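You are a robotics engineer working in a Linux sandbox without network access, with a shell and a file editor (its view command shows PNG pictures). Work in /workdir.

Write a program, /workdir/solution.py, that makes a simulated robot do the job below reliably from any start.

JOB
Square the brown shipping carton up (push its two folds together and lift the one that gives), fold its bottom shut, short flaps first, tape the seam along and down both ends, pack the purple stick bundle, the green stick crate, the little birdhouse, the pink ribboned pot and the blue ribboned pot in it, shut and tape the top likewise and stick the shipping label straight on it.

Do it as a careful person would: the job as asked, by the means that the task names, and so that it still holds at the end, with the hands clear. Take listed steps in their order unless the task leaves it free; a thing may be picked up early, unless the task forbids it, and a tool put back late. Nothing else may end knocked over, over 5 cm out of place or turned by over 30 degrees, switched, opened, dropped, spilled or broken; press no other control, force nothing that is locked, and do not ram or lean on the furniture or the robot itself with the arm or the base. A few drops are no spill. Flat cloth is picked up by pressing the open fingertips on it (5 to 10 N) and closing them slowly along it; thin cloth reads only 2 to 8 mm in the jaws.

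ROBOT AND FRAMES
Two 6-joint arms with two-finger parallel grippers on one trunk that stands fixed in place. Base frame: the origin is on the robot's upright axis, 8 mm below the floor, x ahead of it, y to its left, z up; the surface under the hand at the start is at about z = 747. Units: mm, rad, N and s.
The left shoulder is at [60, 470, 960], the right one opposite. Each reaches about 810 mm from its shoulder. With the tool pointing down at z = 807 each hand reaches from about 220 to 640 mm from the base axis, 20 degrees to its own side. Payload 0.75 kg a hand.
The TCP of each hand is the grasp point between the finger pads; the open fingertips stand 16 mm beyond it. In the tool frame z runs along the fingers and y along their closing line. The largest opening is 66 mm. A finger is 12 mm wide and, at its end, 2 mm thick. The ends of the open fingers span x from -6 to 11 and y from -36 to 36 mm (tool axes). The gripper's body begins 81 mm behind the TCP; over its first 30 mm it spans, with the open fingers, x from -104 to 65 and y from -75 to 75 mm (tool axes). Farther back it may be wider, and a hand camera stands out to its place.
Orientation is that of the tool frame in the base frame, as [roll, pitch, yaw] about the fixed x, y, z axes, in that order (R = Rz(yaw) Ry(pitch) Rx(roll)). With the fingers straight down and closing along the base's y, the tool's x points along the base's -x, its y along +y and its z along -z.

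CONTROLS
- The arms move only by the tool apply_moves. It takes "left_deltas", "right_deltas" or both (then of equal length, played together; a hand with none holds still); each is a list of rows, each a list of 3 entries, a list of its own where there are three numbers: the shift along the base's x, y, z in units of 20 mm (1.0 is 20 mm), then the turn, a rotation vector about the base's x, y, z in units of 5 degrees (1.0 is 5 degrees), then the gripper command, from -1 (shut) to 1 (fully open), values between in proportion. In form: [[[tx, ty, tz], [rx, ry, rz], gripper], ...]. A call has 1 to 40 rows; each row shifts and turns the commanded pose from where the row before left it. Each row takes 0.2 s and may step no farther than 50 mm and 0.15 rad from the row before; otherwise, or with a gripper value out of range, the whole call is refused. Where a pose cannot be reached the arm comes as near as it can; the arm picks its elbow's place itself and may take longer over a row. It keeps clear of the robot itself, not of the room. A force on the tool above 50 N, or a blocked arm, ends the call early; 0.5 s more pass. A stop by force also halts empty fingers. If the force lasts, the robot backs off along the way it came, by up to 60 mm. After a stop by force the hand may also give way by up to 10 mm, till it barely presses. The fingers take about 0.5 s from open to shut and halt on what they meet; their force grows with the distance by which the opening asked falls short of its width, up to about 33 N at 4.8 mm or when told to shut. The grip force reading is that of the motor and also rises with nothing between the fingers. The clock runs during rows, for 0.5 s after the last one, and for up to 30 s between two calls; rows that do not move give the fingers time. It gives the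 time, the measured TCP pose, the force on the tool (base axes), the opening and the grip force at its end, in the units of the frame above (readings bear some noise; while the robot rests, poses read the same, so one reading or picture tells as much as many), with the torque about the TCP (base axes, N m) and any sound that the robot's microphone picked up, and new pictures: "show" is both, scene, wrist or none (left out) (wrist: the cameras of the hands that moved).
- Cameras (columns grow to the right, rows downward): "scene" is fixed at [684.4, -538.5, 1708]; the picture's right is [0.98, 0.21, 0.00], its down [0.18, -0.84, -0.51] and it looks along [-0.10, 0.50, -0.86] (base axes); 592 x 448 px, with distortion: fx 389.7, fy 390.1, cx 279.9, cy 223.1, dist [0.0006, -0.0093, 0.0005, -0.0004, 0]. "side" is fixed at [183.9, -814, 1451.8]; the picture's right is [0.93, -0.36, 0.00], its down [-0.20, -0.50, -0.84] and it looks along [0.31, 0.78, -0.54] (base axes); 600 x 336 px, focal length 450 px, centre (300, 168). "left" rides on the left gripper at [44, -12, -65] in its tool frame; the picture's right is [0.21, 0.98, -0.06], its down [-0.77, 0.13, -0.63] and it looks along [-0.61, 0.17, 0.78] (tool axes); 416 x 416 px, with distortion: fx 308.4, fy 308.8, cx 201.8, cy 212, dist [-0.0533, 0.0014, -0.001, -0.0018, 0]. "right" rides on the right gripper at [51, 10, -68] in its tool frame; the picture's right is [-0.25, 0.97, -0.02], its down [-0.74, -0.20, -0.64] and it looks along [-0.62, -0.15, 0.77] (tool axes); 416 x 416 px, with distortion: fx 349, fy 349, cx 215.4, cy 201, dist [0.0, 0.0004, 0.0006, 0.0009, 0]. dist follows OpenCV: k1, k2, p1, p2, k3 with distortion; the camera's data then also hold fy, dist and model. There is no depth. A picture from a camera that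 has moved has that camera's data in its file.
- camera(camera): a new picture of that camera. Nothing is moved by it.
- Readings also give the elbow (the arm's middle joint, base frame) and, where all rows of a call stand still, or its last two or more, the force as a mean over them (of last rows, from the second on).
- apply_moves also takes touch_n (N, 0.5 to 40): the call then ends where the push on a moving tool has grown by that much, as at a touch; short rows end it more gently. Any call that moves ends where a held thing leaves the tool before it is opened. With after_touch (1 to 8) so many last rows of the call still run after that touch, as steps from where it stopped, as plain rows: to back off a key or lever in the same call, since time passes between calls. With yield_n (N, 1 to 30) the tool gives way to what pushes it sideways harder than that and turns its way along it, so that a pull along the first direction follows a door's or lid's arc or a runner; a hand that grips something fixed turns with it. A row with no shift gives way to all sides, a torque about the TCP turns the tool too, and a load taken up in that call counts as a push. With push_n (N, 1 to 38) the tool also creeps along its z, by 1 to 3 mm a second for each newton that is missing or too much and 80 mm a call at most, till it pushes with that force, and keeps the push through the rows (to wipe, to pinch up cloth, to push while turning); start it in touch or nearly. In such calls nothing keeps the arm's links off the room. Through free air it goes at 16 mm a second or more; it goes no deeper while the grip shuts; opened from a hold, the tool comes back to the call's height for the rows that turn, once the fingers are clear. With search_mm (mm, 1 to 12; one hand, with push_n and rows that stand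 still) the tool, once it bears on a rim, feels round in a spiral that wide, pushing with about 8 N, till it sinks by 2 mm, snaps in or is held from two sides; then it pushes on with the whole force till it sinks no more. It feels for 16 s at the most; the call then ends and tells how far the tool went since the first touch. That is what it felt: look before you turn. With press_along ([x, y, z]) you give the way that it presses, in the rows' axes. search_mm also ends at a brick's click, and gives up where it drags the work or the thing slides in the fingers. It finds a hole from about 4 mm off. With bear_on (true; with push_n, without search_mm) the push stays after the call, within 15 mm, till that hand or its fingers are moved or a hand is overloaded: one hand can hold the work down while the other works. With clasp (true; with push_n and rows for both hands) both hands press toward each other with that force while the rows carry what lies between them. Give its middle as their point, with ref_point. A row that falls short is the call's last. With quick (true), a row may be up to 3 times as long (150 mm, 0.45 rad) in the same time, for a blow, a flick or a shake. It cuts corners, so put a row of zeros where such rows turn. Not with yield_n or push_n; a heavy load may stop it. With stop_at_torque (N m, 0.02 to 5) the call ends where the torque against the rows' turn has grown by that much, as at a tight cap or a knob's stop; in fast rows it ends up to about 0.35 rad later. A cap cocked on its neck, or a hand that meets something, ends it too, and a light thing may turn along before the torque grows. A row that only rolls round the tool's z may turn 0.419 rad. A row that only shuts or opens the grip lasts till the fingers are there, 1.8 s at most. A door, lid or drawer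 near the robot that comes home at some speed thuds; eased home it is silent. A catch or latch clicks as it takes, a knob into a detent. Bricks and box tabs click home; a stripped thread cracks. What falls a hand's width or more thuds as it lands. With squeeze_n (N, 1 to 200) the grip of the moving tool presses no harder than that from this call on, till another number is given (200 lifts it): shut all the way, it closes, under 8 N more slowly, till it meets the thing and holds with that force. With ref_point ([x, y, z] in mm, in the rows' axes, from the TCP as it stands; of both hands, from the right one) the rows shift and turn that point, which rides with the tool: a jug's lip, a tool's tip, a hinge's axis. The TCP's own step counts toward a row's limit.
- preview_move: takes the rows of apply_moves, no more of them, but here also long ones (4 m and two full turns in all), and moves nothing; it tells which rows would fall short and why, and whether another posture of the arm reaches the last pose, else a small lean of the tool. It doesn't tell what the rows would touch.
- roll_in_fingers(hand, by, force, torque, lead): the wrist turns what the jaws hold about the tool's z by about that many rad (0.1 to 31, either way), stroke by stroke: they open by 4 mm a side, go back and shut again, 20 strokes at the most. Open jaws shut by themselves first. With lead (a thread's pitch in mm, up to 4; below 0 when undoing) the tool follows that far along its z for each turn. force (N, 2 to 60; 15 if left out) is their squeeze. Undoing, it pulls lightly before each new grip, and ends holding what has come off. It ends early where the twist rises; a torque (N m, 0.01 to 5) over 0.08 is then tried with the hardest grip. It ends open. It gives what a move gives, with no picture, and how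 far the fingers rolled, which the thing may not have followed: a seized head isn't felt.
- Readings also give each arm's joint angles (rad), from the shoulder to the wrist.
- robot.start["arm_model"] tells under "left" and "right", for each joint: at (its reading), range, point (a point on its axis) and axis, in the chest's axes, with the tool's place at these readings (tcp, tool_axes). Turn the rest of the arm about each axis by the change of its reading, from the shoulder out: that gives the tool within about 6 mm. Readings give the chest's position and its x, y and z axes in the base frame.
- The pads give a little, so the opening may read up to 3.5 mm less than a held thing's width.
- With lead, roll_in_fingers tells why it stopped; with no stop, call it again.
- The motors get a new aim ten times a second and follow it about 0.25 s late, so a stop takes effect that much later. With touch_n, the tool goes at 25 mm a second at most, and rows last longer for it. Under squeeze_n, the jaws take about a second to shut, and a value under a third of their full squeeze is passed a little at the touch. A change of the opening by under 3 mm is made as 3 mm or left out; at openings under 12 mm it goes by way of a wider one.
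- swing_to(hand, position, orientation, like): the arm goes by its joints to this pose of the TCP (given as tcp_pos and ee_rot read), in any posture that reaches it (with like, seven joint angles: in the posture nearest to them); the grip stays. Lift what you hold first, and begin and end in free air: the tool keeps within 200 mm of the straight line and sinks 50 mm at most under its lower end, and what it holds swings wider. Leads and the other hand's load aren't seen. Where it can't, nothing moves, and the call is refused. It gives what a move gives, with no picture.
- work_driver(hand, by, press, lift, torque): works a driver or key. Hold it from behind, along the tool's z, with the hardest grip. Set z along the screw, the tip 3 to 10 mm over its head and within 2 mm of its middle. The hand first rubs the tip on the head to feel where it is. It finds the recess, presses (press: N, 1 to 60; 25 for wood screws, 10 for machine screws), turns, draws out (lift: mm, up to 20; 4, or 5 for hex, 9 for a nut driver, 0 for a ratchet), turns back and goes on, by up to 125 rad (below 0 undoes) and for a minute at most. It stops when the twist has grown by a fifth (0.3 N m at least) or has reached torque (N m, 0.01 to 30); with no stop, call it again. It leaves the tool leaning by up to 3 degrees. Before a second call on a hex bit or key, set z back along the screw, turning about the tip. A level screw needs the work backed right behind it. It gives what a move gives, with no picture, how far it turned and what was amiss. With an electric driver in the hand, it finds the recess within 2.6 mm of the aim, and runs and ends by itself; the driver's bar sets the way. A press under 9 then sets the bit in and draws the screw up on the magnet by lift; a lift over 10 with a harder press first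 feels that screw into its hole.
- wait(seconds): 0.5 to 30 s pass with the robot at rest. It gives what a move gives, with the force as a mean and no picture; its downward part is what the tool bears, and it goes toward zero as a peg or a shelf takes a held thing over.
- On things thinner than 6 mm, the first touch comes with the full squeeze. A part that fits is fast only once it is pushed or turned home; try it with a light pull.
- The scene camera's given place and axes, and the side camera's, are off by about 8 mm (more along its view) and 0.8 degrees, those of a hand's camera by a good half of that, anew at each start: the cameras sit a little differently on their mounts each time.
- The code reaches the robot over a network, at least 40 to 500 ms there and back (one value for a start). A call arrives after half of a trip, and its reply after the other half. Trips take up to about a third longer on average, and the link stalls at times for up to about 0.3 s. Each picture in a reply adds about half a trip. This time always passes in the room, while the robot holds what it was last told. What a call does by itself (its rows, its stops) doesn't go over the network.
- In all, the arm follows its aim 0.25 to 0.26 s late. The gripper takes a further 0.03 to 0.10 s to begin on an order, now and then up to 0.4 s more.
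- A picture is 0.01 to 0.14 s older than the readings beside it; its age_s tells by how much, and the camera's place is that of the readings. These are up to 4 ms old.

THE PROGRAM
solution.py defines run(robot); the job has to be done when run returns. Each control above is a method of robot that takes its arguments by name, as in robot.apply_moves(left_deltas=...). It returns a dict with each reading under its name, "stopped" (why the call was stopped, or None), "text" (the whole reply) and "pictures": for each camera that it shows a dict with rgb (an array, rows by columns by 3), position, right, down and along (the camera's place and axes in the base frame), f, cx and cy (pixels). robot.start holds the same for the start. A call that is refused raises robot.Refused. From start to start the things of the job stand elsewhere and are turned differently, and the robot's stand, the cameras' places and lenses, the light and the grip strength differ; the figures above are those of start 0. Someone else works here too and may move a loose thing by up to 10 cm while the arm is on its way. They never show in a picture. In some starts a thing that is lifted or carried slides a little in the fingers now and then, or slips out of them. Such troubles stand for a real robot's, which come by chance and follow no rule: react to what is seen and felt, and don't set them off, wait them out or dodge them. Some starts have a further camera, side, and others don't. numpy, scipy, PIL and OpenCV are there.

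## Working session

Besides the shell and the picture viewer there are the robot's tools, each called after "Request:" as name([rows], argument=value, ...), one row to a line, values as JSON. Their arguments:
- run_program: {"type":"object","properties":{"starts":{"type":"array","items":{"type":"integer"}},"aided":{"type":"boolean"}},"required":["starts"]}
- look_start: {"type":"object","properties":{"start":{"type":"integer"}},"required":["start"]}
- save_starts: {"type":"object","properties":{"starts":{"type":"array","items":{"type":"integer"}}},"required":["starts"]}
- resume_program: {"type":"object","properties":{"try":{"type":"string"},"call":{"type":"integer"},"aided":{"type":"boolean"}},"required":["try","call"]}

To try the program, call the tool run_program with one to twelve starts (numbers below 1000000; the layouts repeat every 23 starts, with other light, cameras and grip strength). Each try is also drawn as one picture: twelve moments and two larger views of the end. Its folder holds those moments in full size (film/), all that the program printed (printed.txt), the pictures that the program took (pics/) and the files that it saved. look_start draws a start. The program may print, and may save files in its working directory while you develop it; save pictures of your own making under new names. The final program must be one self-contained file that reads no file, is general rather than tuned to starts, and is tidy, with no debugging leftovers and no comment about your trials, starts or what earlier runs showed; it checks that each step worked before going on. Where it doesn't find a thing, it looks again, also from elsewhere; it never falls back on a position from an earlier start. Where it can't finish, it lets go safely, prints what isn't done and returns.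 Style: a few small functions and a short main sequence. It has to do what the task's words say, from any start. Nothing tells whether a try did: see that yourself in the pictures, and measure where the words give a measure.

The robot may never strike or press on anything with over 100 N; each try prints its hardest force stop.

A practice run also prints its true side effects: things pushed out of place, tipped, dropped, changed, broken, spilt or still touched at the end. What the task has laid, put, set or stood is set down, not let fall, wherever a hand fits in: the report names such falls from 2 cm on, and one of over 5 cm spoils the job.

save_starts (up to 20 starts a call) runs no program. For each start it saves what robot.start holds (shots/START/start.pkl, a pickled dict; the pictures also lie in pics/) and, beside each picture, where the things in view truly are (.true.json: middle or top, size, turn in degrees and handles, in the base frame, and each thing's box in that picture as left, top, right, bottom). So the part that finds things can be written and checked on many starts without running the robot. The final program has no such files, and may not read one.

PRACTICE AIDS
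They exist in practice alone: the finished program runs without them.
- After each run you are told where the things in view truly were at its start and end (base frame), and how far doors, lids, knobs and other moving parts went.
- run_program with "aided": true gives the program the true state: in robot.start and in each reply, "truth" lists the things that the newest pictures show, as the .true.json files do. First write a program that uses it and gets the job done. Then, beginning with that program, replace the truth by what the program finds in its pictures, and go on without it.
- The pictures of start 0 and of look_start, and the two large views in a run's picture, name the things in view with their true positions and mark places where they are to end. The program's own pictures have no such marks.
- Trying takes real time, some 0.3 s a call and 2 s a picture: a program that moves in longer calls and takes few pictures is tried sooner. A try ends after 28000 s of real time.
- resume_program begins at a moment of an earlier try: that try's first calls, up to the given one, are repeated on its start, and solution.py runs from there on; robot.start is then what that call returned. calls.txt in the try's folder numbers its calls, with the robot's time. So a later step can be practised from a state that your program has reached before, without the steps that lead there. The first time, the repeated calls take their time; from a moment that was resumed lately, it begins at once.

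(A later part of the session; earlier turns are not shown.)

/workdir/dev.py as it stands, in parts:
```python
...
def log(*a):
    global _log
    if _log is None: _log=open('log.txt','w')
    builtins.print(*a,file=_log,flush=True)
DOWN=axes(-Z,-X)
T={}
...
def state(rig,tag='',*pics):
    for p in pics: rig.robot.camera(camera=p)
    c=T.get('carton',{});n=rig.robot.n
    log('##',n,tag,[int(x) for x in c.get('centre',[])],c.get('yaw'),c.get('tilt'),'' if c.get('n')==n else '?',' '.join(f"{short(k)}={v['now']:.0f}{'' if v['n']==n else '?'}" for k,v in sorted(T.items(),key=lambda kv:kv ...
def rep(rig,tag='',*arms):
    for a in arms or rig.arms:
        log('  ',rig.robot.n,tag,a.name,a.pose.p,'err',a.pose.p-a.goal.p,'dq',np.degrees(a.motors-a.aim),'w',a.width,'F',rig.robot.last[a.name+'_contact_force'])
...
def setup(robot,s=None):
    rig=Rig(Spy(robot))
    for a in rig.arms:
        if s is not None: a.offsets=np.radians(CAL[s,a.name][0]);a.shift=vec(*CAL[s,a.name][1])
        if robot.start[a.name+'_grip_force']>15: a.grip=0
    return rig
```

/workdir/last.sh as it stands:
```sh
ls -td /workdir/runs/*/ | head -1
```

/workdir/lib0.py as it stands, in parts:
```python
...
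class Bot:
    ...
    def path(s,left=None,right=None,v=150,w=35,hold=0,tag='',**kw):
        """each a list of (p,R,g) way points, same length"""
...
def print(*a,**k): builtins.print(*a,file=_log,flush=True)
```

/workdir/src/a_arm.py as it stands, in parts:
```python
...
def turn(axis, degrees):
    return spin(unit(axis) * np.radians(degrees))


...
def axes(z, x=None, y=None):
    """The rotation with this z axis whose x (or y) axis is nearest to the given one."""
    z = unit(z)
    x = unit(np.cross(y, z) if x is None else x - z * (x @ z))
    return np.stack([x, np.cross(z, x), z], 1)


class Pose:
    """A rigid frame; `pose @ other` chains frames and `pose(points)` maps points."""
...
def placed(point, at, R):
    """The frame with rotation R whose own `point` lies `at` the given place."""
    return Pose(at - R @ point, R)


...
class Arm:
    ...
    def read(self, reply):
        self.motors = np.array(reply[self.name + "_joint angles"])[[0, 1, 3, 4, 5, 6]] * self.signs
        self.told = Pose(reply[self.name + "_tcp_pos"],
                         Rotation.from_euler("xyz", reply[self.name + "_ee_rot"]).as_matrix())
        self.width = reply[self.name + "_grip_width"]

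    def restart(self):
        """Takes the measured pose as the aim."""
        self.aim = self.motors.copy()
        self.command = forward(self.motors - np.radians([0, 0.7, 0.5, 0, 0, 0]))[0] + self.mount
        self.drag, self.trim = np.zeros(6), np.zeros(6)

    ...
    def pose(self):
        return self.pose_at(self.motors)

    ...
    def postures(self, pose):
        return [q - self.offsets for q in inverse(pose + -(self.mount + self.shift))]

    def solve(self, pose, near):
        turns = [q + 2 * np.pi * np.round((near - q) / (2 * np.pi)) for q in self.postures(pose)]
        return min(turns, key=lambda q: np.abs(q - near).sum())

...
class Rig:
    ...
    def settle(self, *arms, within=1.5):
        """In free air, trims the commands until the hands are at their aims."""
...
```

View /workdir/tmp/m.png

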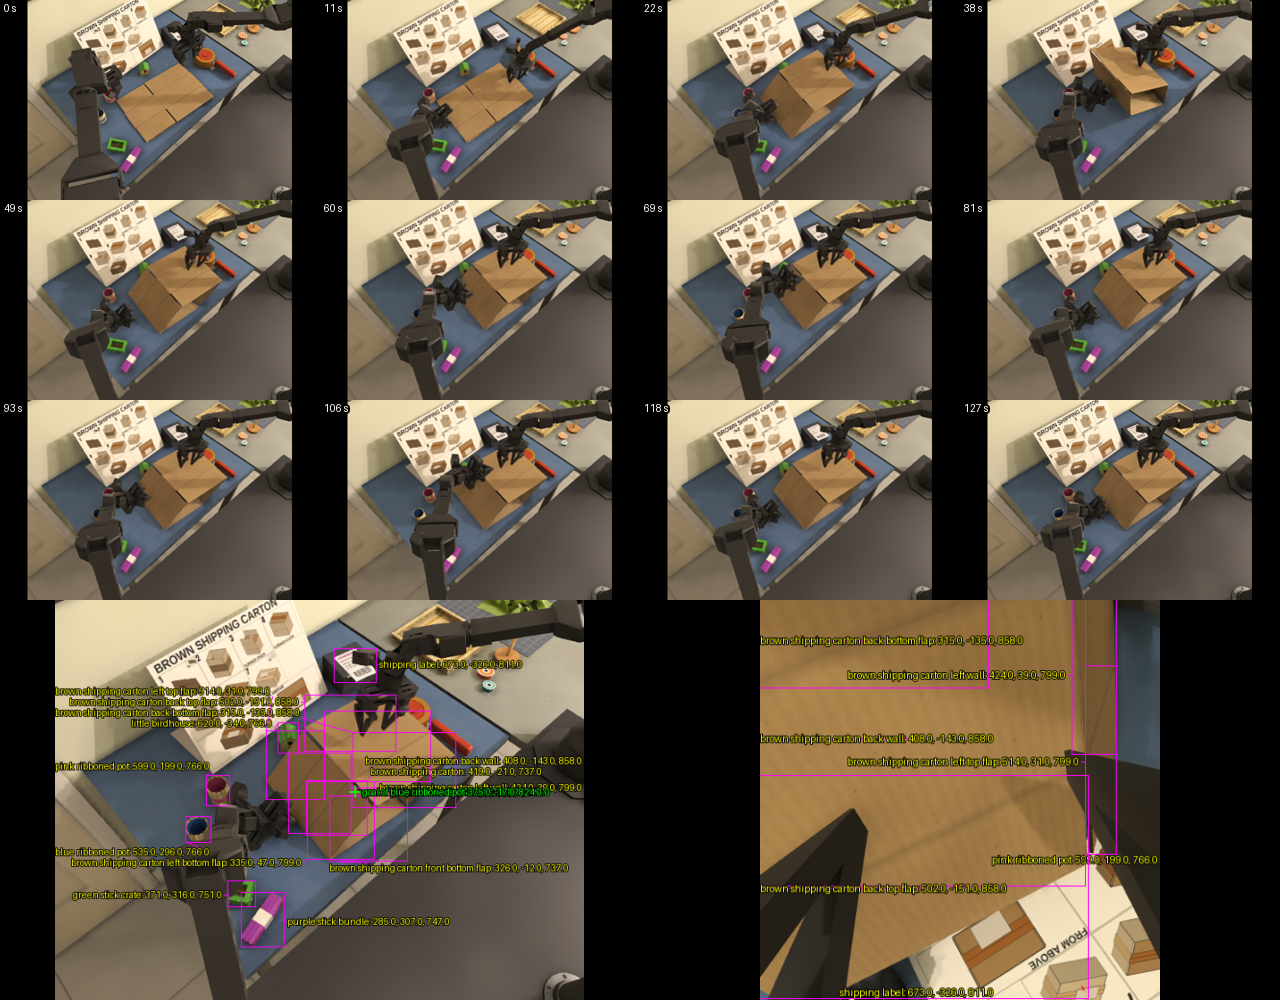

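```bash
cd /workdir && ls runs/003_start19/ runs/003_start19/pics tmp; cat cam.py; cat mont.py; python3 -c "
import json;d=json.load(open('shots/19/pics/'+[f for f in __import__('os').listdir('shots/19/pics') if 'scene' in f and 'true' in f][0]))
for x in (d if isinstance(d,list) else d.get('things',d)): print(x)
" | cut -c1-700
```

```text
runs/003_start19/:
calls.txt
film
film.png
p0.pkl
p1.pkl
p10.pkl
p11.pkl
p2.pkl
p3.pkl
p4.pkl
p5.pkl
p6.pkl
p7.pkl
p8.pkl
p9.pkl
pics
printed.txt
solution.py

runs/003_start19/pics:
000_left.json
000_left.png
000_right.json
000_right.png
000_scene.json
000_scene.png
000_side.json
000_side.png
007_left.json
007_left.png
011_right.json
011_right.png
013_right.json
013_right.png
015_right.json
015_right.png
018_right.json
018_right.png
020_right.json
020_right.png
024_right.json
024_right.png
027_right.json
027_right.png
032_left.json
032_left.png
035_left.json
035_left.png
037_left.json
037_left.png
038_right.json
038_right.png

tmp:
a.png
b.png
fits.pkl
m.png
import numpy as np,cv2
def project(p,P):
    P=np.asarray(P,float);d=P-np.asarray(p['position'])
    z=d@np.asarray(p['along']);x=d@np.asarray(p['right'])/z;y=d@np.asarray(p['down'])/z
    if 'dist' in p:
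        k1,k2,p1,p2,k3=p['dist'];r=x*x+y*y;s=1+k1*r+k2*r*r+k3*r**3
        x,y=x*s+2*p1*x*y+p2*(r+2*x*x),y*s+p1*(r+2*y*y)+2*p2*x*y
    return np.stack([p['cx']+p['f']*x,p['cy']+p.get('fy',p['f'])*y],-1)
def ortho(p,z,x0=100,x1=1000,y0=-700,y1=600,res=2):
    X,Y=np.meshgrid(np.arange(x1,x0,-res),np.arange(y1,y0,-res),indexing='ij')
    uv=project(p,np.stack([X,Y,np.full(X.shape,z)],-1)).astype(np.float32)
    return cv2.remap(p['rgb'],uv[...,0],uv[...,1],cv2.INTER_LINEAR)
import sys,cv2,numpy as np
def mont(files,cols,out,scale=1.0,label=True):
    ims=[]
    for f in files:
        im=cv2.imread(f) if isinstance(f,str) else f
        im=cv2.resize(im,None,fx=scale,fy=scale,interpolation=cv2.INTER_CUBIC if scale>1 else cv2.INTER_AREA)
        if label and isinstance(f,str): cv2.putText(im,f[-28:],(3,12),0,0.4,(0,255,255),1)
        ims.append(im)
    h=max(i.shape[0] for i in ims);w=max(i.shape[1] for i in ims)
    rows=(len(ims)+cols-1)//cols
    M=np.zeros((rows*h,cols*w,3),np.uint8)
    for k,i in enumerate(ims): M[k//cols*h:k//cols*h+i.shape[0],k%cols*w:k%cols*w+i.shape[1]]=i
    cv2.imwrite(out,M)
if __name__=='__main__':
    mont(sys.argv[4:],int(sys.argv[2]),sys.argv[1],float(sys.argv[3]))
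{'name': 'brown shipping carton', 'centre': [426.0, 81.0, 737.0], 'size': [240.0, 101.0, 4.0], 'yaw': -95.0, 'tilt': 0, 'foot_top_z': [735.0, 739.0], 'box': [217, 244, 311, 290]}
{'name': 'purple stick bundle', 'centre': [285.0, 307.0, 747.0], 'size': [112.0, 30.0, 24.0], 'yaw': -72.0, 'tilt': 0, 'foot_top_z': [735.0, 759.0], 'box': [209, 327, 256, 388]}
{'name': 'brown shipping carton inside', 'top': [381.0, 85.0, 824.0], 'size': [228.0, 158.0], 'yaw': -95.0}
{'name': 'green stick crate', 'centre': [371.0, 316.0, 751.0], 'size': [74.0, 48.0, 32.0], 'yaw': -141.0, 'tilt': 0, 'foot_top_z': [735.0, 767.0], 'box': [178, 309, 224, 343]}
{'name': 'little birdhouse', 'centre': [620.0, -34.0, 766.0], 'size': [50.0, 46.0, 62.0], 'yaw': -118.0, 'tilt': 0, 'foot_top_z': [735.0, 797.0], 'box': [249, 137, 274, 171]}
{'name': 'pink ribboned pot', 'centre': [599.0, 199.0, 766.0], 'size': [51.0, 49.0, 61.0], 'yaw': 133.0, 'tilt': 0, 'foot_top_z': [735.0, 796.0], 'box': [169, 196, 197, 231]}
{'name': 'blue ribboned pot', 'centre': [535.0, 296.0, 766.0], 'size': [51.0, 49.0, 61.0], 'yaw': -168.0, 'tilt': 0, 'foot_top_z': [735.0, 796.0], 'box': [160, 242, 178, 278]}
{'name': 'shipping label', 'centre': [673.0, -326.0, 811.0], 'size': [76.0, 114.0, 0.0], 'yaw': -99.0, 'tilt': 0, 'foot_top_z': [810.0, 811.0], 'box': [312, 64, 344, 92]}
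{'name': 'brown shipping carton back wall', 'centre': [411.0, -88.0, 747.0], 'moves': 'turns', 'axis': [-1.0, 0.08, 0.0], 'pivot': [401.0, -207.0, 745.0], 'now': 178.0, 'shut_open': [90.0, 0.0], 'box': [281, 162, 393, 245]}
{'name': 'brown shipping carton back bottom flap', 'centre': [318.0, -80.0, 747.0], 'handles': [[280.0, -116.0, 747.0]], 'moves': 'turns', 'axis': [-0.08, -1.0, 0.0], 'pivot': [361.0, -84.0, 747.0], 'now': 0.0, 'shut_open': [90.0, 0.0], 'box': [311, 191, 418, 273]}
{'name': 'brown shipping carton back top flap', 'centre': [505.0, -96.0, 747.0], 'handles': [[539.0, -99.0, 747.0]], 'moves': 'turns', 'axis': [0.08, 1.0, 0.0], 'pivot': [462.0, -92.0, 747.0], 'now': 0.0, 'shut_open': [90.0, 0.0], 'box': [261, 142, 363, 211]}
{'name': 'red tape gun', 'centre': [426.0, -342.0, 764.0], 'size': [307.0, 125.0, 58.0], 'yaw': 0.0, 'tilt': 0, 'foot_top_z': [735.0, 793.0], 'handles': [[333.0, -359.0, 764.0]], 'box': [372, 86, 467, 175]}
{'name': 'brown shipping carton front bottom flap', 'centre': [332.0, 89.0, 737.0], 'handles': [[301.0, 131.0, 737.0]], 'moves': 'turns', 'axis': [0.08, 1.0, 0.0], 'pivot': [375.0, 86.0, 737.0], 'now': 0.0, 'shut_open': [90.0, 0.0], 'box': [244, 245, 358, 321]}
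{'name': 'brown shipping carton front top flap', 'centre': [519.0, 74.0, 737.0], 'handles': [[554.0, 71.0, 737.0]], 'moves': 'turns', 'axis': [-0.08, -1.0, 0.0], 'pivot': [476.0, 77.0, 737.0], 'now': 0.0, 'shut_open': [90.0, 0.0], 'box': [198, 188, 282, 253]}
{'name': 'brown shipping carton left wall', 'centre': [428.0, 116.0, 744.0], 'moves': 'turns', 'axis': [-1.0, 0.08, 0.0], 'pivot': [421.0, 32.0, 745.0], 'now': 2.0, 'shut_open': [90.0, 0.0], 'box': [217, 214, 307, 287]}
{'name': 'brown shipping carton left bottom flap', 'centre': [339.0, 124.0, 744.0], 'handles': [[302.0, 100.0, 745.0]], 'moves': 'turns', 'axis': [-0.08, -1.0, 0.03], 'pivot': [382.0, 120.0, 744.0], 'now': 0.0, 'shut_open': [90.0, 0.0], 'box': [243, 244, 332, 318]}
```

```bash
cd /workdir && python3 mont.py tmp/m.png 4 1.0 $(ls runs/003_start19/pics/0[1-3]*.png)
```

```text
(no output)
```

View /workdir/tmp/m.png

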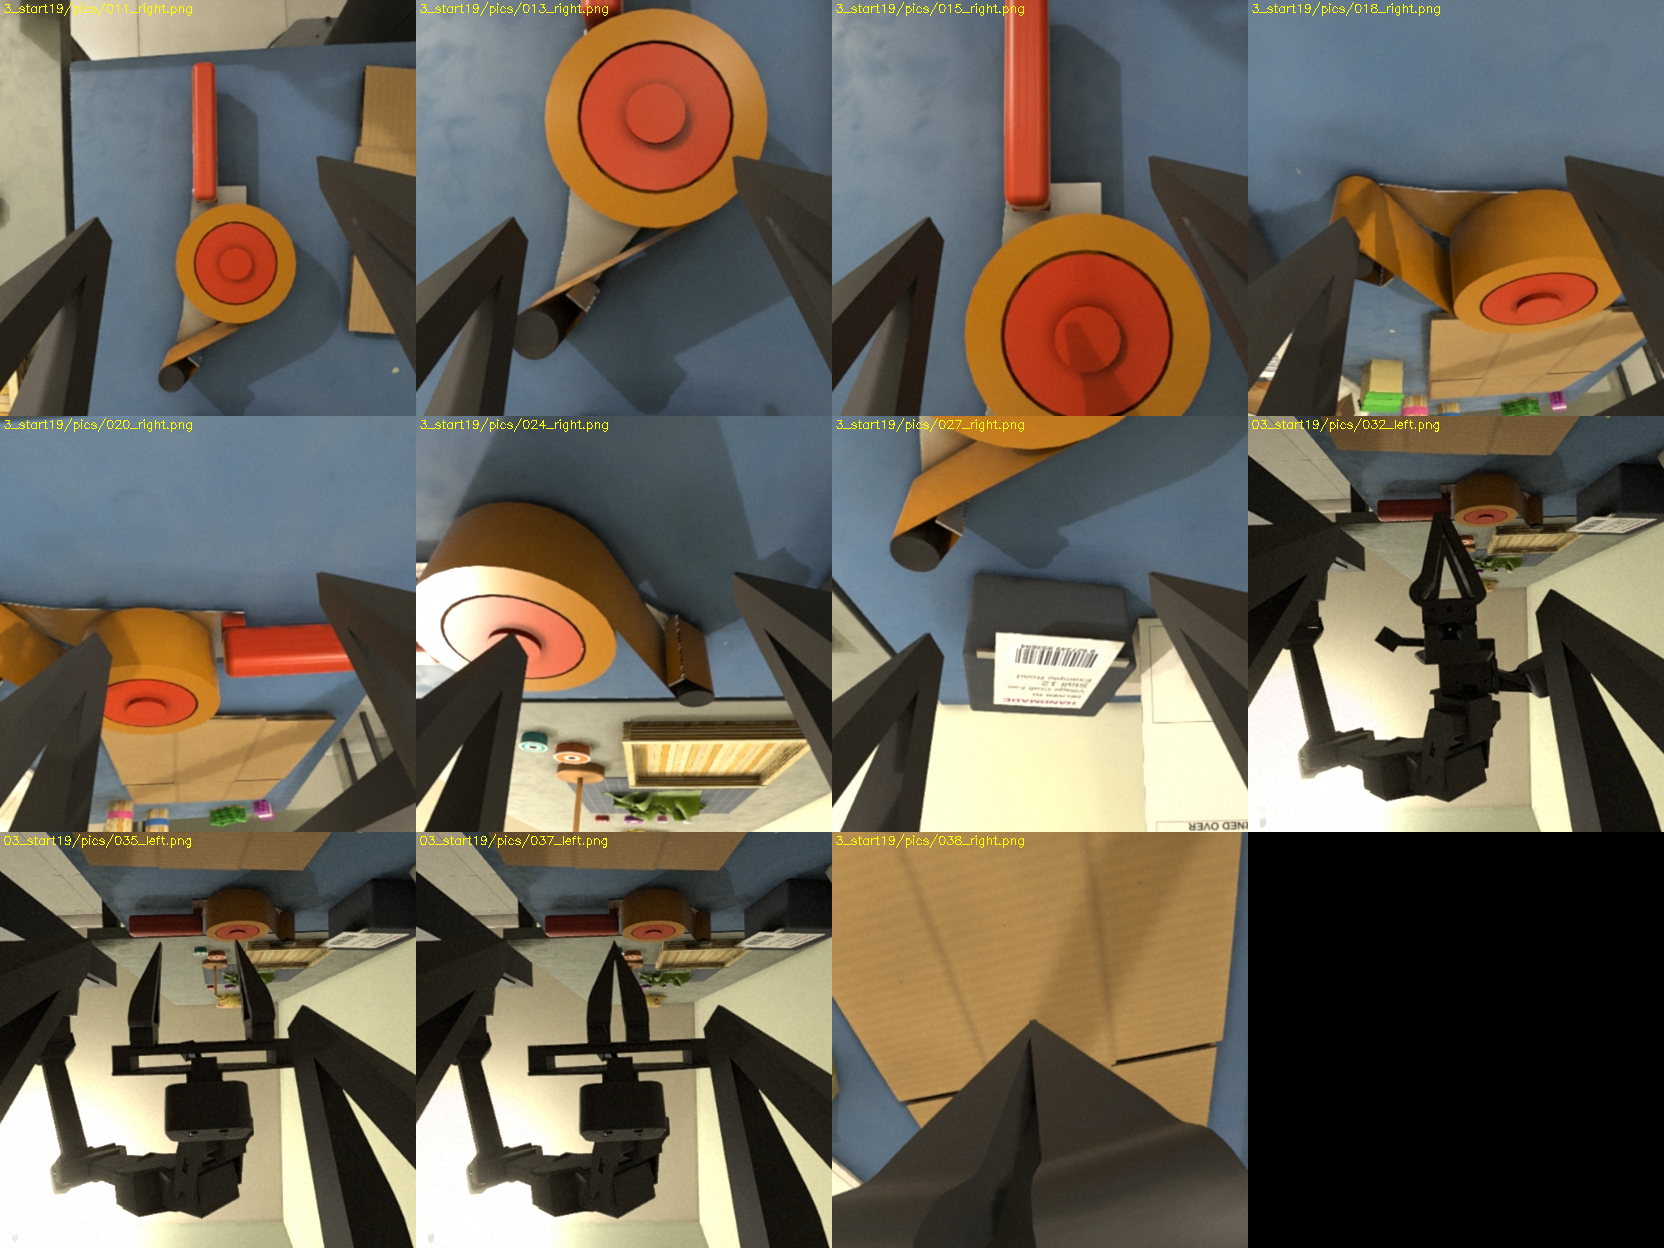

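```bash
cd /workdir && cat >> dev.py <<'E'
class FakeRobot:
    """kinematics only"""
    class Refused(Exception): pass
    def __init__(s,n):
        import json
        s.start=pickle.load(open(f'/workdir/shots/{n}/start.pkl','rb'));tr=[]
        for f in sorted(glob.glob(f'/workdir/shots/{n}/pics/*.true.json')):
            d=json.load(open(f));tr+=d if isinstance(d,list) else d['things']
        s.start['truth']=tr;s.fake=True
    def __getattr__(s,k):
        return lambda **kw:dict(s.start,stopped=None,text='',truth=[])
def dry(run,n):
    import os;os.makedirs('/tmp/dry',exist_ok=True);os.chdir('/tmp/dry')
    def note(self,reply):
        self.reply=reply
        for a in self.arms: a.motors=a.aim.copy()
        return reply
    def swing(self,arm,q): arm.motors=q.copy();arm.restart();log('swing',arm.name,np.degrees(q))
    Rig.note=note;Rig.swing=swing
    try: run(FakeRobot(n))
    finally: print(open('log.txt').read())
def qs(rig,tag=''): log('   q',tag,*[np.degrees(a.aim).round() for a in rig.arms])
def thing(k): 
    t=T[k];log('   T',k,t['n'],t['centre'],t.get('yaw'),t.get('tilt'),t.get('handles',''),t.get('foot_top_z'))
E
cat > solution.py <<'E'
import sys; sys.path.insert(0,'/workdir')
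from dev import *
def run(robot):
    rig=setup(robot,19);L,R=rig.arms;c=T['carton'];zt=c['foot_top_z'][0]
    g=T['red tape gun'];G=Pose(g['centre'],turn(Z,g['yaw']))
    H=Pose((-48,-17,-6),DOWN)
    rig.swing(R,R.solve(G@H+Z*150,R.aim));rig.swing(L,L.solve(Pose((430,170,zt+200),turn(Z,-90)@DOWN),L.aim))
    rig.go(R,G@H+Z*50);rig.settle(R);rig.go(R,G@H,speed=50);rig.settle(R);rig.go(R,0,0,0);rep(rig,'grasp',R)
    R.load=(.3,(-60,15,0))
    rig.go(R,G@H+Z*60,speed=50);state(rig,'','side','right');thing('red tape gun');rep(rig,'lift',R);log((R.pose@H.inv).p)
    nose=vec(140,-50,0)
    def work(p,tilt=0): return placed(nose,p,turn(X,-tilt)@axes(-X,x=-Z))@H
    rig.go(R,G@H+Z*300);qs(rig)
    w=work(vec(440,-150,zt+110));log(np.degrees(R.postures(w)))
    rig.swing(R,R.solve(w,R.aim));qs(rig)
    state(rig,'','side','left');thing('red tape gun');log((R.pose@H.inv).p,(R.pose@H.inv)((-93,-17,0)))
    rig.go(L,Pose((430,150,zt+60),turn(X,-25)@turn(Z,-90)@DOWN));rig.go(L,Pose((430,150,zt+12),turn(X,-25)@turn(Z,-90)@DOWN),speed=40);rep(rig,'hold',L)
    for y,z in((-150,40),(-150,25),(-150,15),(-120,15),(-60,15),(0,15),(0,60),(30,100)):
        rig.go(R,work(vec(440,y,zt+z)),speed=30);rep(rig,f'{y} {z}',R);state(rig,'','left');thing('red tape gun');log((R.pose@H.inv).p,(R.pose@H.inv)((-93,-17,0)))
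    state(rig,'','side','scene','right');qs(rig);log(list(T))
if __name__=='__main__': dry(run,19)
E
python3 solution.py | grep -v '^##' | cut -c1-150 | grep 'q\b\|swing\|^\[\[\|^ \[' | grep -v dq
```

```text
swing right [ 19.1   2.3 117.5   0.8  59.4  18.3]
swing left [-39.5  26.6  77.2   1.8  77.8  48.7]
   q  [-39.  27.  77.   2.  78.  49.] [19. -5. 96.  1. 88. 18.]
[[  57.1   12.   121.6 -113.    65.7  -42.7]
 [  57.1   12.   121.6   67.   -67.9  137.3]]
swing right [  57.1   12.   121.6 -113.    65.7  -42.7]
   q  [-39.  27.  77.   2.  78.  49.] [  57.   12.  122. -113.   66.  -43.]
   q  [-33.  41.  98. -37.  35.  87.] [ 68.  38.  79. -99.  70. -63.]
```

Request:
run_program(starts=[19], aided=true)

```text
start 19: the program ran to its end; ended at 36 s after 33 calls; force stops 0; side effects: pc carton left is still touched; pc gun is still touched; picture: runs/014_start19/film.png
truly, at the start (base frame, mm): brown shipping carton middle [426.0, 81.0, 737.0], turned -95.0 degrees; purple stick bundle middle [285.0, 307.0, 747.0], turned -72.0 degrees; brown shipping carton inside top [381.0, 85.0, 824.0], turned -95.0 degrees; green stick crate middle [371.0, 316.0, 751.0], turned -141.0 degrees; little birdhouse middle [620.0, -34.0, 766.0], turned -118.0 degrees; pink ribboned pot middle [599.0, 199.0, 766.0], turned 133.0 degrees; blue ribboned pot middle [535.0, 296.0, 766.0], turned -168.0 degrees; shipping label middle [673.0, -326.0, 811.0], turned -99.0 degrees; brown shipping carton back wall middle [411.0, -88.0, 747.0], turned to 178.0 degrees (shut 90.0, open 0.0); brown shipping carton back bottom flap middle [318.0, -80.0, 747.0], turned to 0.0 degrees (shut 90.0, open 0.0); brown shipping carton back top flap middle [505.0, -96.0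, 747.0], turned to 0.0 degrees (shut 90.0, open 0.0); red tape gun middle [426.0, -342.0, 764.0], turned 0.0 degrees; brown shipping carton front bottom flap middle [332.0, 89.0, 737.0], turned to 0.0 degrees (shut 90.0, open 0.0); brown shipping carton front top flap middle [519.0, 74.0, 737.0], turned to 0.0 degrees (shut 90.0, open 0.0); brown shipping carton left wall middle [428.0, 116.0, 744.0], turned to 2.0 degrees (shut 90.0, open 0.0); brown shipping carton left bottom flap middle [339.0, 124.0, 744.0], turned to 0.0 degrees (shut 90.0, open 0.0)
truly, at the end (base frame, mm): brown shipping carton middle [434.0, 74.0, 737.0], turned -94.0 degrees; purple stick bundle middle [285.0, 307.0, 747.0], turned -72.0 degrees; brown shipping carton inside top [389.0, 77.0, 824.0], turned -94.0 degrees; green stick crate middle [371.0, 316.0, 751.0], turned -141.0 degrees; little birdhouse middle [620.0, -34.0, 766.0], turned -118.0 degrees; pink ribboned pot middle [599.0, 199.0, 766.0], turned 133.0 degrees; blue ribboned pot middle [535.0, 296.0, 766.0], turned -168.0 degrees; shipping label middle [673.0, -326.0, 811.0], turned -99.0 degrees; brown shipping carton left wall middle [436.0, 109.0, 744.0], turned to 2.0 degrees (shut 90.0, open 0.0); red tape gun middle [436.0, -18.0, 975.0], turned 152.0 degrees; brown shipping carton left bottom flap middle [347.0, 115.0, 744.0], turned to 0.0 degrees (shut 90.0, open 0.0); brown shipping carton left top flap middle [526.0, 102.0, 744.0], turned to 0.0 degrees (shut 90.0, open 0.0); brown shipping carton front bottom flap middle [340.0, 80.0, 737.0], turned to 0.0 degrees (shut 90.0, open 0.0); brown shipping carton front top flap middle [527.0, 67.0, 737.0], turned to 0.0 degrees (shut 90.0, open 0.0); brown shipping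 carton back wall middle [422.0, -96.0, 747.0], turned to 178.0 degrees (shut 90.0, open 0.0); brown shipping carton back bottom flap middle [328.0, -89.0, 747.0], turned to 0.0 degrees (shut 90.0, open 0.0)
truly, parts that move: brown shipping carton back wall turns from 90 (shut) to 0 (open) degrees: 178 at the start, 178 to 178 on the way, 178 at the end; brown shipping carton back bottom flap turns from 90 (shut) to 0 (open) degrees: 0 at the start, 0 to 0 on the way, 0 at the end; brown shipping carton back top flap turns from 90 (shut) to 0 (open) degrees: 0 at the start, 0 to 0 on the way, 0 at the end; brown shipping carton front bottom flap turns from 90 (shut) to 0 (open) degrees: 0 at the start, 0 to 0 on the way, 0 at the end; brown shipping carton front top flap turns from 90 (shut) to 0 (open) degrees: 0 at the start, 0 to 0 on the way, 0 at the end; brown shipping carton left wall turns from 90 (shut) to 0 (open) degrees: 2 at the start, 2 to 2 on the way, 2 at the end; brown shipping carton left bottom flap turns from 90 (shut) to 0 (open) degrees: 0 at the start, 0 to 0 on the way, 0 at the end; brown shipping carton left top flap turns from 90 (shut) to 0 (open) degrees: 0 at the start, 0 to 0 on the way, 0 at the end
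```

```bash
cd /workdir && d=$(sh last.sh); cat $d/log.txt | grep -v '^##'; cp $d/film.png tmp/m.png
```

```text
   5 grasp right [ 376.9 -359.9  756.8] err [-1.1 -0.9 -1.2] dq [-0.2  0.1  0.2  0.5 -0.2 -0.9] w 21.8 F [0.1, -0.3, 6.7]
   T red tape gun 8 [427.0, -342.0, 823.0] 0.0 0 [[333.0, -359.0, 824.0]] [794.0, 853.0]
   8 lift right [ 376.6 -359.8  815.8] err [-1.4 -0.8 -2.2] dq [-0.1  0.3  0.1  0.2  0.  -0.2] w 21.8 F [-0.4, 0.3, -14.8]
[ 424.7 -342.8  821.5]
   q  [-39.  27.  78.   2.  78.  48.] [19. -5. 96.  1. 88. 18.]
[[  57.1   12.   121.6 -113.    65.7  -42.7]
 [  57.1   12.   121.6   67.   -67.9  137.3]]
   q  [-39.  27.  78.   2.  78.  48.] [  57.   12.  122. -112.   65.  -43.]
   T red tape gun 12 [438.0, -203.0, 976.0] 164.0 89 [[440.0, -186.0, 1070.0]] [822.0, 1131.0]
[ 439.7 -201.8  979.4] [ 441.7 -184.9 1072.4]
   14 hold left [435.9 145.3 766.9] err [ 5.9 -4.7 19.9] dq [ 0.2 -2.2 -0.1 -0.9  0.6 -0.5] w 66.0 F [-12.1, 8.7, 25.7]
   15 -150 40 right [ 445.5 -183.6  961. ] err [-0.5 -0.6 -2. ] dq [ 0.   0.   0.1  0.3 -0.2  0.1] w 21.8 F [3.1, 1.5, 1.9]
   T red tape gun 16 [437.0, -201.0, 911.0] 145.0 89 [[438.0, -184.0, 1004.0]] [756.0, 1065.0]
[ 439.1 -200.5  913. ] [ 439.9 -183.6 1006. ]
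   17 -150 25 right [ 445.5 -183.2  951.9] err [-0.5 -0.2  3.9] dq [ 0.  -0.4  0.1 -0.2  0.4  0.8] w 21.8 F [-3.6, -4.6, 8.4]
   T red tape gun 18 [438.0, -200.0, 901.0] 74.0 90 [[437.0, -184.0, 995.0]] [746.0, 1056.0]
[ 440.  -199.4  903.6] [ 439.  -183.9  996.8]
   19 -150 15 right [ 446.2 -180.7  950.7] err [ 0.2  2.3 12.7] dq [ 0.  -1.  -0.2 -0.8  0.9  1.3] w 21.8 F [-3.8, -4.3, 12.8]
   T red tape gun 20 [438.0, -196.0, 900.0] 84.0 90 [[438.0, -183.0, 994.0]] [743.0, 1056.0]
[ 441.8 -196.   901.9] [ 438.8 -182.4  995.5]
   21 -120 15 right [ 447.6 -152.1  950.3] err [ 1.6  0.9 12.3] dq [-0.1 -0.7 -0.4 -0.8  1.2  1.4] w 21.8 F [-4.6, -9.4, 10.3]
   T red tape gun 22 [439.0, -166.0, 900.0] 90.0 90 [[439.0, -154.0, 994.0]] [743.0, 1056.0]
[ 443.2 -167.3  901.5] [ 440.1 -153.7  995. ]
   23 -60 15 right [447.4 -90.9 950. ] err [ 1.4  2.1 12. ] dq [-0.  -0.7 -0.7 -0.3  0.6  0.7] w 21.8 F [-4.3, -10.9, 8.9]
   T red tape gun 24 [438.0, -106.0, 900.0] 103.0 89 [[440.0, -93.0, 994.0]] [743.0, 1056.0]
[ 442.5 -106.3  901.4] [440.5 -92.4 994.8]
   25 0 15 right [447.  -31.4 950.5] err [ 1.   1.6 12.5] dq [-0.  -0.7 -0.7 -0.2  0.5  0.2] w 21.8 F [-4.2, -12.9, 6.9]
   T red tape gun 26 [438.0, -46.0, 900.0] 111.0 89 [[439.0, -33.0, 994.0]] [744.0, 1057.0]
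[441.8 -47.2 902. ] [440.1 -32.6 995.4]
   27 0 60 right [445.9 -31.6 979.9] err [-0.1  1.4 -3.1] dq [ 0.1  0.4 -0.2  0.  -0.1 -0.2] w 21.8 F [2.5, 5.9, -13.3]
   T red tape gun 28 [436.0, -49.0, 931.0] 166.0 88 [[439.0, -32.0, 1025.0]] [776.0, 1086.0]
[439.8 -48.9 932. ] [ 440.   -31.3 1024.9]
   29 30 100 right [ 445.6   -2.4 1023.8] err [-0.4  0.6  0.8] dq [ 0.  -0.1  0.   0.  -0.2  0.2] w 21.8 F [-6.8, -17.1, -1.1]
   T red tape gun 30 [436.0, -19.0, 975.0] 151.0 88 [[439.0, -3.0, 1069.0]] [819.0, 1130.0]
[439.5 -19.1 975.7] [ 439.6   -2.7 1068.8]
   q  [-33.  41.  98. -37.  35.  87.] [ 68.  38.  79. -99.  70. -63.]
['carton', 'purple stick bundle', 'inside', 'green stick crate', 'little birdhouse', 'pink ribboned pot', 'blue ribboned pot', 'shipping label', 'back wall', 'back bottom flap', 'back top flap', 'red tape gun', 'front bottom flap', 'front top flap', 'left wall', 'left bottom flap', 'teal satin reel', 'orange satin reel', 'label feeder', 'left top flap']
```

View /workdir/tmp/m.png

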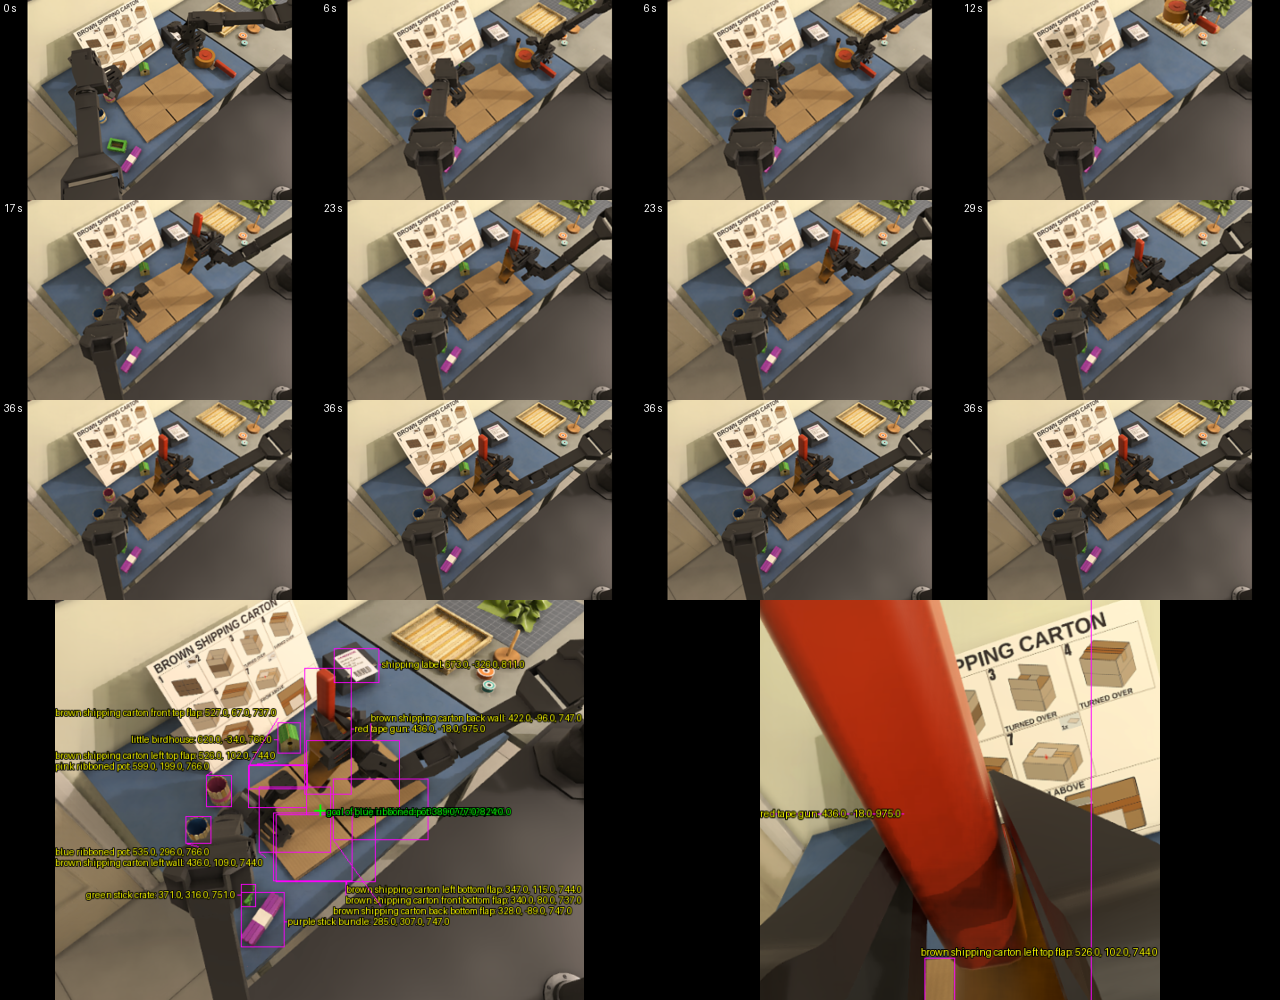

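```bash
cd /workdir && d=$(sh last.sh); python3 mont.py tmp/m.png 4 0.9 $(ls $d/pics/*left.png | tail -8)
```

```text
(no output)
```

View /workdir/tmp/m.png

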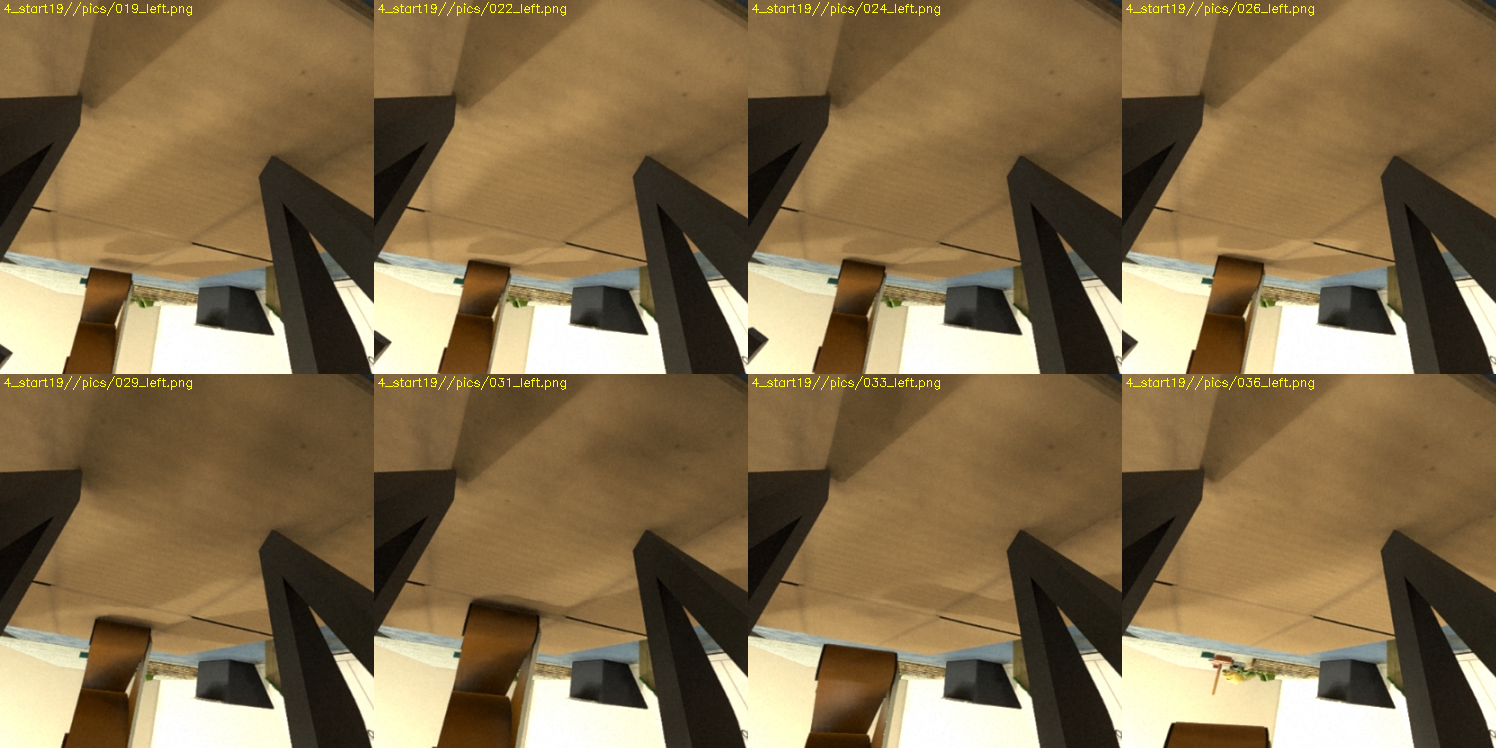

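```bash
cd /workdir && tail -5 runs/014_start19/calls.txt | cut -c1-200; cat > solution.py <<'E'
import sys; sys.path.insert(0,'/workdir')
from dev import *
def run(robot):
    rig=setup(robot,19);L,R=rig.arms;c=T['carton'];zt=c['foot_top_z'][0]
    g=T['red tape gun'];G=Pose(g['centre'],turn(Z,g['yaw']))
    H=Pose((-48,-17,-6),DOWN)
    rig.swing(R,R.solve(G@H+Z*150,R.aim));rig.swing(L,L.solve(Pose((430,170,zt+200),turn(Z,-90)@DOWN),L.aim))
    rig.go(R,G@H+Z*50);rig.settle(R);rig.go(R,G@H,speed=50);rig.settle(R);rig.go(R,0,0,0);rep(rig,'grasp',R)
    R.load=(.3,(-60,15,0))
    nose=vec(140,-50,0)
    C=Pose((*c['centre'][:2],zt),turn(Z,c['yaw']+90))
    def work(p,tilt=0): return C@placed(nose,p,turn(Y,-tilt)@axes(-Y,x=-Z))@H
    rig.go(R,G@H+Z*300);qs(rig)
    w=work(vec(30,35,110));log(np.degrees(R.postures(w)))
    rig.swing(R,R.solve(w,R.aim));qs(rig)
    RL=turn(X,15)@turn(Z,-90)@DOWN
    RL=turn(X,-10)@turn(Z,-90)@DOWN
    rig.go(L,C@Pose((100,108,60),RL));rig.go(L,C@Pose((100,108,12),RL),speed=40);rep(rig,'hold',L)
    for x,z,t in((30,40,0),(30,5,0),(0,5,0),(-40,5,0),(-100,-10,0),(-100,60,0),(-100,0,20),(-30,0,20),(-30,60,20)):
        rig.go(R,work(vec(x,35,z),t),speed=30);rep(rig,f'{x} {z}',R);state(rig,'','left');thing('red tape gun')
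    state(rig,'','side','scene','right');qs(rig);log(list(T));log(rig.reply['text'])
if __name__=='__main__': dry(run,19)
E
python3 solution.py | grep -v '^##' | cut -c1-150 | grep 'q\b\|swing\|^\[\[\|^ \[' | grep -v dq
```

```text
29 35.9 s apply_moves
30 36.0 s camera
31 36.1 s camera
32 36.2 s camera
33 36.3 s camera
swing right [ 19.1   2.3 117.5   0.8  59.4  18.3]
swing left [-39.5  26.6  77.2   1.8  77.8  48.7]
   q  [-39.  27.  77.   2.  78.  49.] [19. -5. 96.  1. 88. 18.]
[[  43.    51.5   51.   104.1   42.2   71. ]
 [  43.    51.5   51.   -75.9  -44.4 -109. ]]
swing right [ 43.   51.5  51.  104.1  42.2  71. ]
   q  [-39.  27.  77.   2.  78.  49.] [ 43.  52.  51. 104.  42.  71.]
   q  [-29.  55.  64.  -9.  59.  70.] [ 54.  40.  84. 133.  43.  17.]
```

Request:
run_program(starts=[19], aided=true)

```text
start 19: the program crashed; ended at 11 s after 7 calls; force stops 0; side effects: pc gun is still touched; picture: runs/015_start19/film.png
truly, at the start (base frame, mm): brown shipping carton middle [426.0, 81.0, 737.0], turned -95.0 degrees; purple stick bundle middle [285.0, 307.0, 747.0], turned -72.0 degrees; brown shipping carton inside top [381.0, 85.0, 824.0], turned -95.0 degrees; green stick crate middle [371.0, 316.0, 751.0], turned -141.0 degrees; little birdhouse middle [620.0, -34.0, 766.0], turned -118.0 degrees; pink ribboned pot middle [599.0, 199.0, 766.0], turned 133.0 degrees; blue ribboned pot middle [535.0, 296.0, 766.0], turned -168.0 degrees; shipping label middle [673.0, -326.0, 811.0], turned -99.0 degrees; brown shipping carton back wall middle [411.0, -88.0, 747.0], turned to 178.0 degrees (shut 90.0, open 0.0); brown shipping carton back bottom flap middle [318.0, -80.0, 747.0], turned to 0.0 degrees (shut 90.0, open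 0.0); brown shipping carton back top flap middle [505.0, -96.0, 747.0], turned to 0.0 degrees (shut 90.0, open 0.0); red tape gun middle [426.0, -342.0, 764.0], turned 0.0 degrees; brown shipping carton front bottom flap middle [332.0, 89.0, 737.0], turned to 0.0 degrees (shut 90.0, open 0.0); brown shipping carton front top flap middle [519.0, 74.0, 737.0], turned to 0.0 degrees (shut 90.0, open 0.0); brown shipping carton left wall middle [428.0, 116.0, 744.0], turned to 2.0 degrees (shut 90.0, open 0.0); brown shipping carton left bottom flap middle [339.0, 124.0, 744.0], turned to 0.0 degrees (shut 90.0, open 0.0)
truly, at the end (base frame, mm): brown shipping carton middle [426.0, 81.0, 737.0], turned -95.0 degrees; purple stick bundle middle [285.0, 307.0, 747.0], turned -72.0 degrees; brown shipping carton inside top [381.0, 85.0, 824.0], turned -95.0 degrees; green stick crate middle [371.0, 316.0, 751.0], turned -141.0 degrees; little birdhouse middle [620.0, -34.0, 766.0], turned -118.0 degrees; pink ribboned pot middle [599.0, 199.0, 766.0], turned 133.0 degrees; blue ribboned pot middle [535.0, 296.0, 766.0], turned -168.0 degrees; shipping label middle [673.0, -326.0, 811.0], turned -99.0 degrees; red tape gun middle [427.0, -342.0, 1063.0], turned 0.0 degrees; brown shipping carton left wall middle [428.0, 116.0, 744.0], turned to 2.0 degrees (shut 90.0, open 0.0); brown shipping carton left bottom flap middle [339.0, 124.0, 744.0], turned to 0.0 degrees (shut 90.0, open 0.0); brown shipping carton left top flap middle [518.0, 109.0, 744.0], turned to 0.0 degrees (shut 90.0, open 0.0); brown shipping carton front bottom flap middle [332.0, 89.0, 737.0], turned to 0.0 degrees (shut 90.0, open 0.0); brown shipping carton front top flap middle [519.0, 74.0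, 737.0], turned to 0.0 degrees (shut 90.0, open 0.0); brown shipping carton back wall middle [411.0, -88.0, 747.0], turned to 178.0 degrees (shut 90.0, open 0.0); brown shipping carton back bottom flap middle [318.0, -80.0, 747.0], turned to 0.0 degrees (shut 90.0, open 0.0)
truly, parts that move: brown shipping carton back wall turns from 90 (shut) to 0 (open) degrees: 178 at the start, 178 to 178 on the way, 178 at the end; brown shipping carton back bottom flap turns from 90 (shut) to 0 (open) degrees: 0 at the start, 0 to 0 on the way, 0 at the end; brown shipping carton back top flap turns from 90 (shut) to 0 (open) degrees: 0 at the start, 0 to 0 on the way, 0 at the end; brown shipping carton front bottom flap turns from 90 (shut) to 0 (open) degrees: 0 at the start, 0 to 0 on the way, 0 at the end; brown shipping carton front top flap turns from 90 (shut) to 0 (open) degrees: 0 at the start, 0 to 0 on the way, 0 at the end; brown shipping carton left wall turns from 90 (shut) to 0 (open) degrees: 2 at the start, 2 to 2 on the way, 2 at the end; brown shipping carton left bottom flap turns from 90 (shut) to 0 (open) degrees: 0 at the start, 0 to 0 on the way, 0 at the end; brown shipping carton left top flap turns from 90 (shut) to 0 (open) degrees: 0 at the start, 0 to 0 on the way, 0 at the end
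Traceback (most recent call last):
  File "solution.py", line 15, in run
    rig.swing(R,R.solve(w,R.aim));qs(rig)
    ~~~~~~~~~^^^^^^^^^^^^^^^^^^^^
  File "/workdir/src/a_arm.py", line 254, in swing
    self.note(self.robot.swing_to(hand=arm.name, position=pose.p.tolist(),
              ~~~~~~~~~~~~~~~~~~~^^^^^^^^^^^^^^^^^^^^^^^^^^^^^^^^^^^^^^^^^
  File "/workdir/dev.py", line 18, in f
    r=getattr(s._r,k)(**kw);s.n+=1;s.upd(r)
Refused: it found no way there; nothing moved
```

```bash
cd /workdir && d=$(sh last.sh); cat $d/log.txt | grep -v '^##' | cut -c1-200; python3 mont.py tmp/m.png 4 0.9 $(ls $d/pics/*left.png | tail -9) $(ls $d/pics/*s*e.png | tail -2)
```

```text
   5 grasp right [ 376.9 -359.9  756.8] err [-1.1 -0.9 -1.2] dq [-0.2  0.1  0.2  0.5 -0.2 -0.9] w 21.8 F [0.1, -0.3, 6.7]
   q  [-39.  27.  78.   2.  78.  48.] [19. -5. 96.  1. 88. 18.]
[[  43.    51.5   51.   104.1   42.2   71. ]
 [  43.    51.5   51.   -75.9  -44.4 -109. ]]
```

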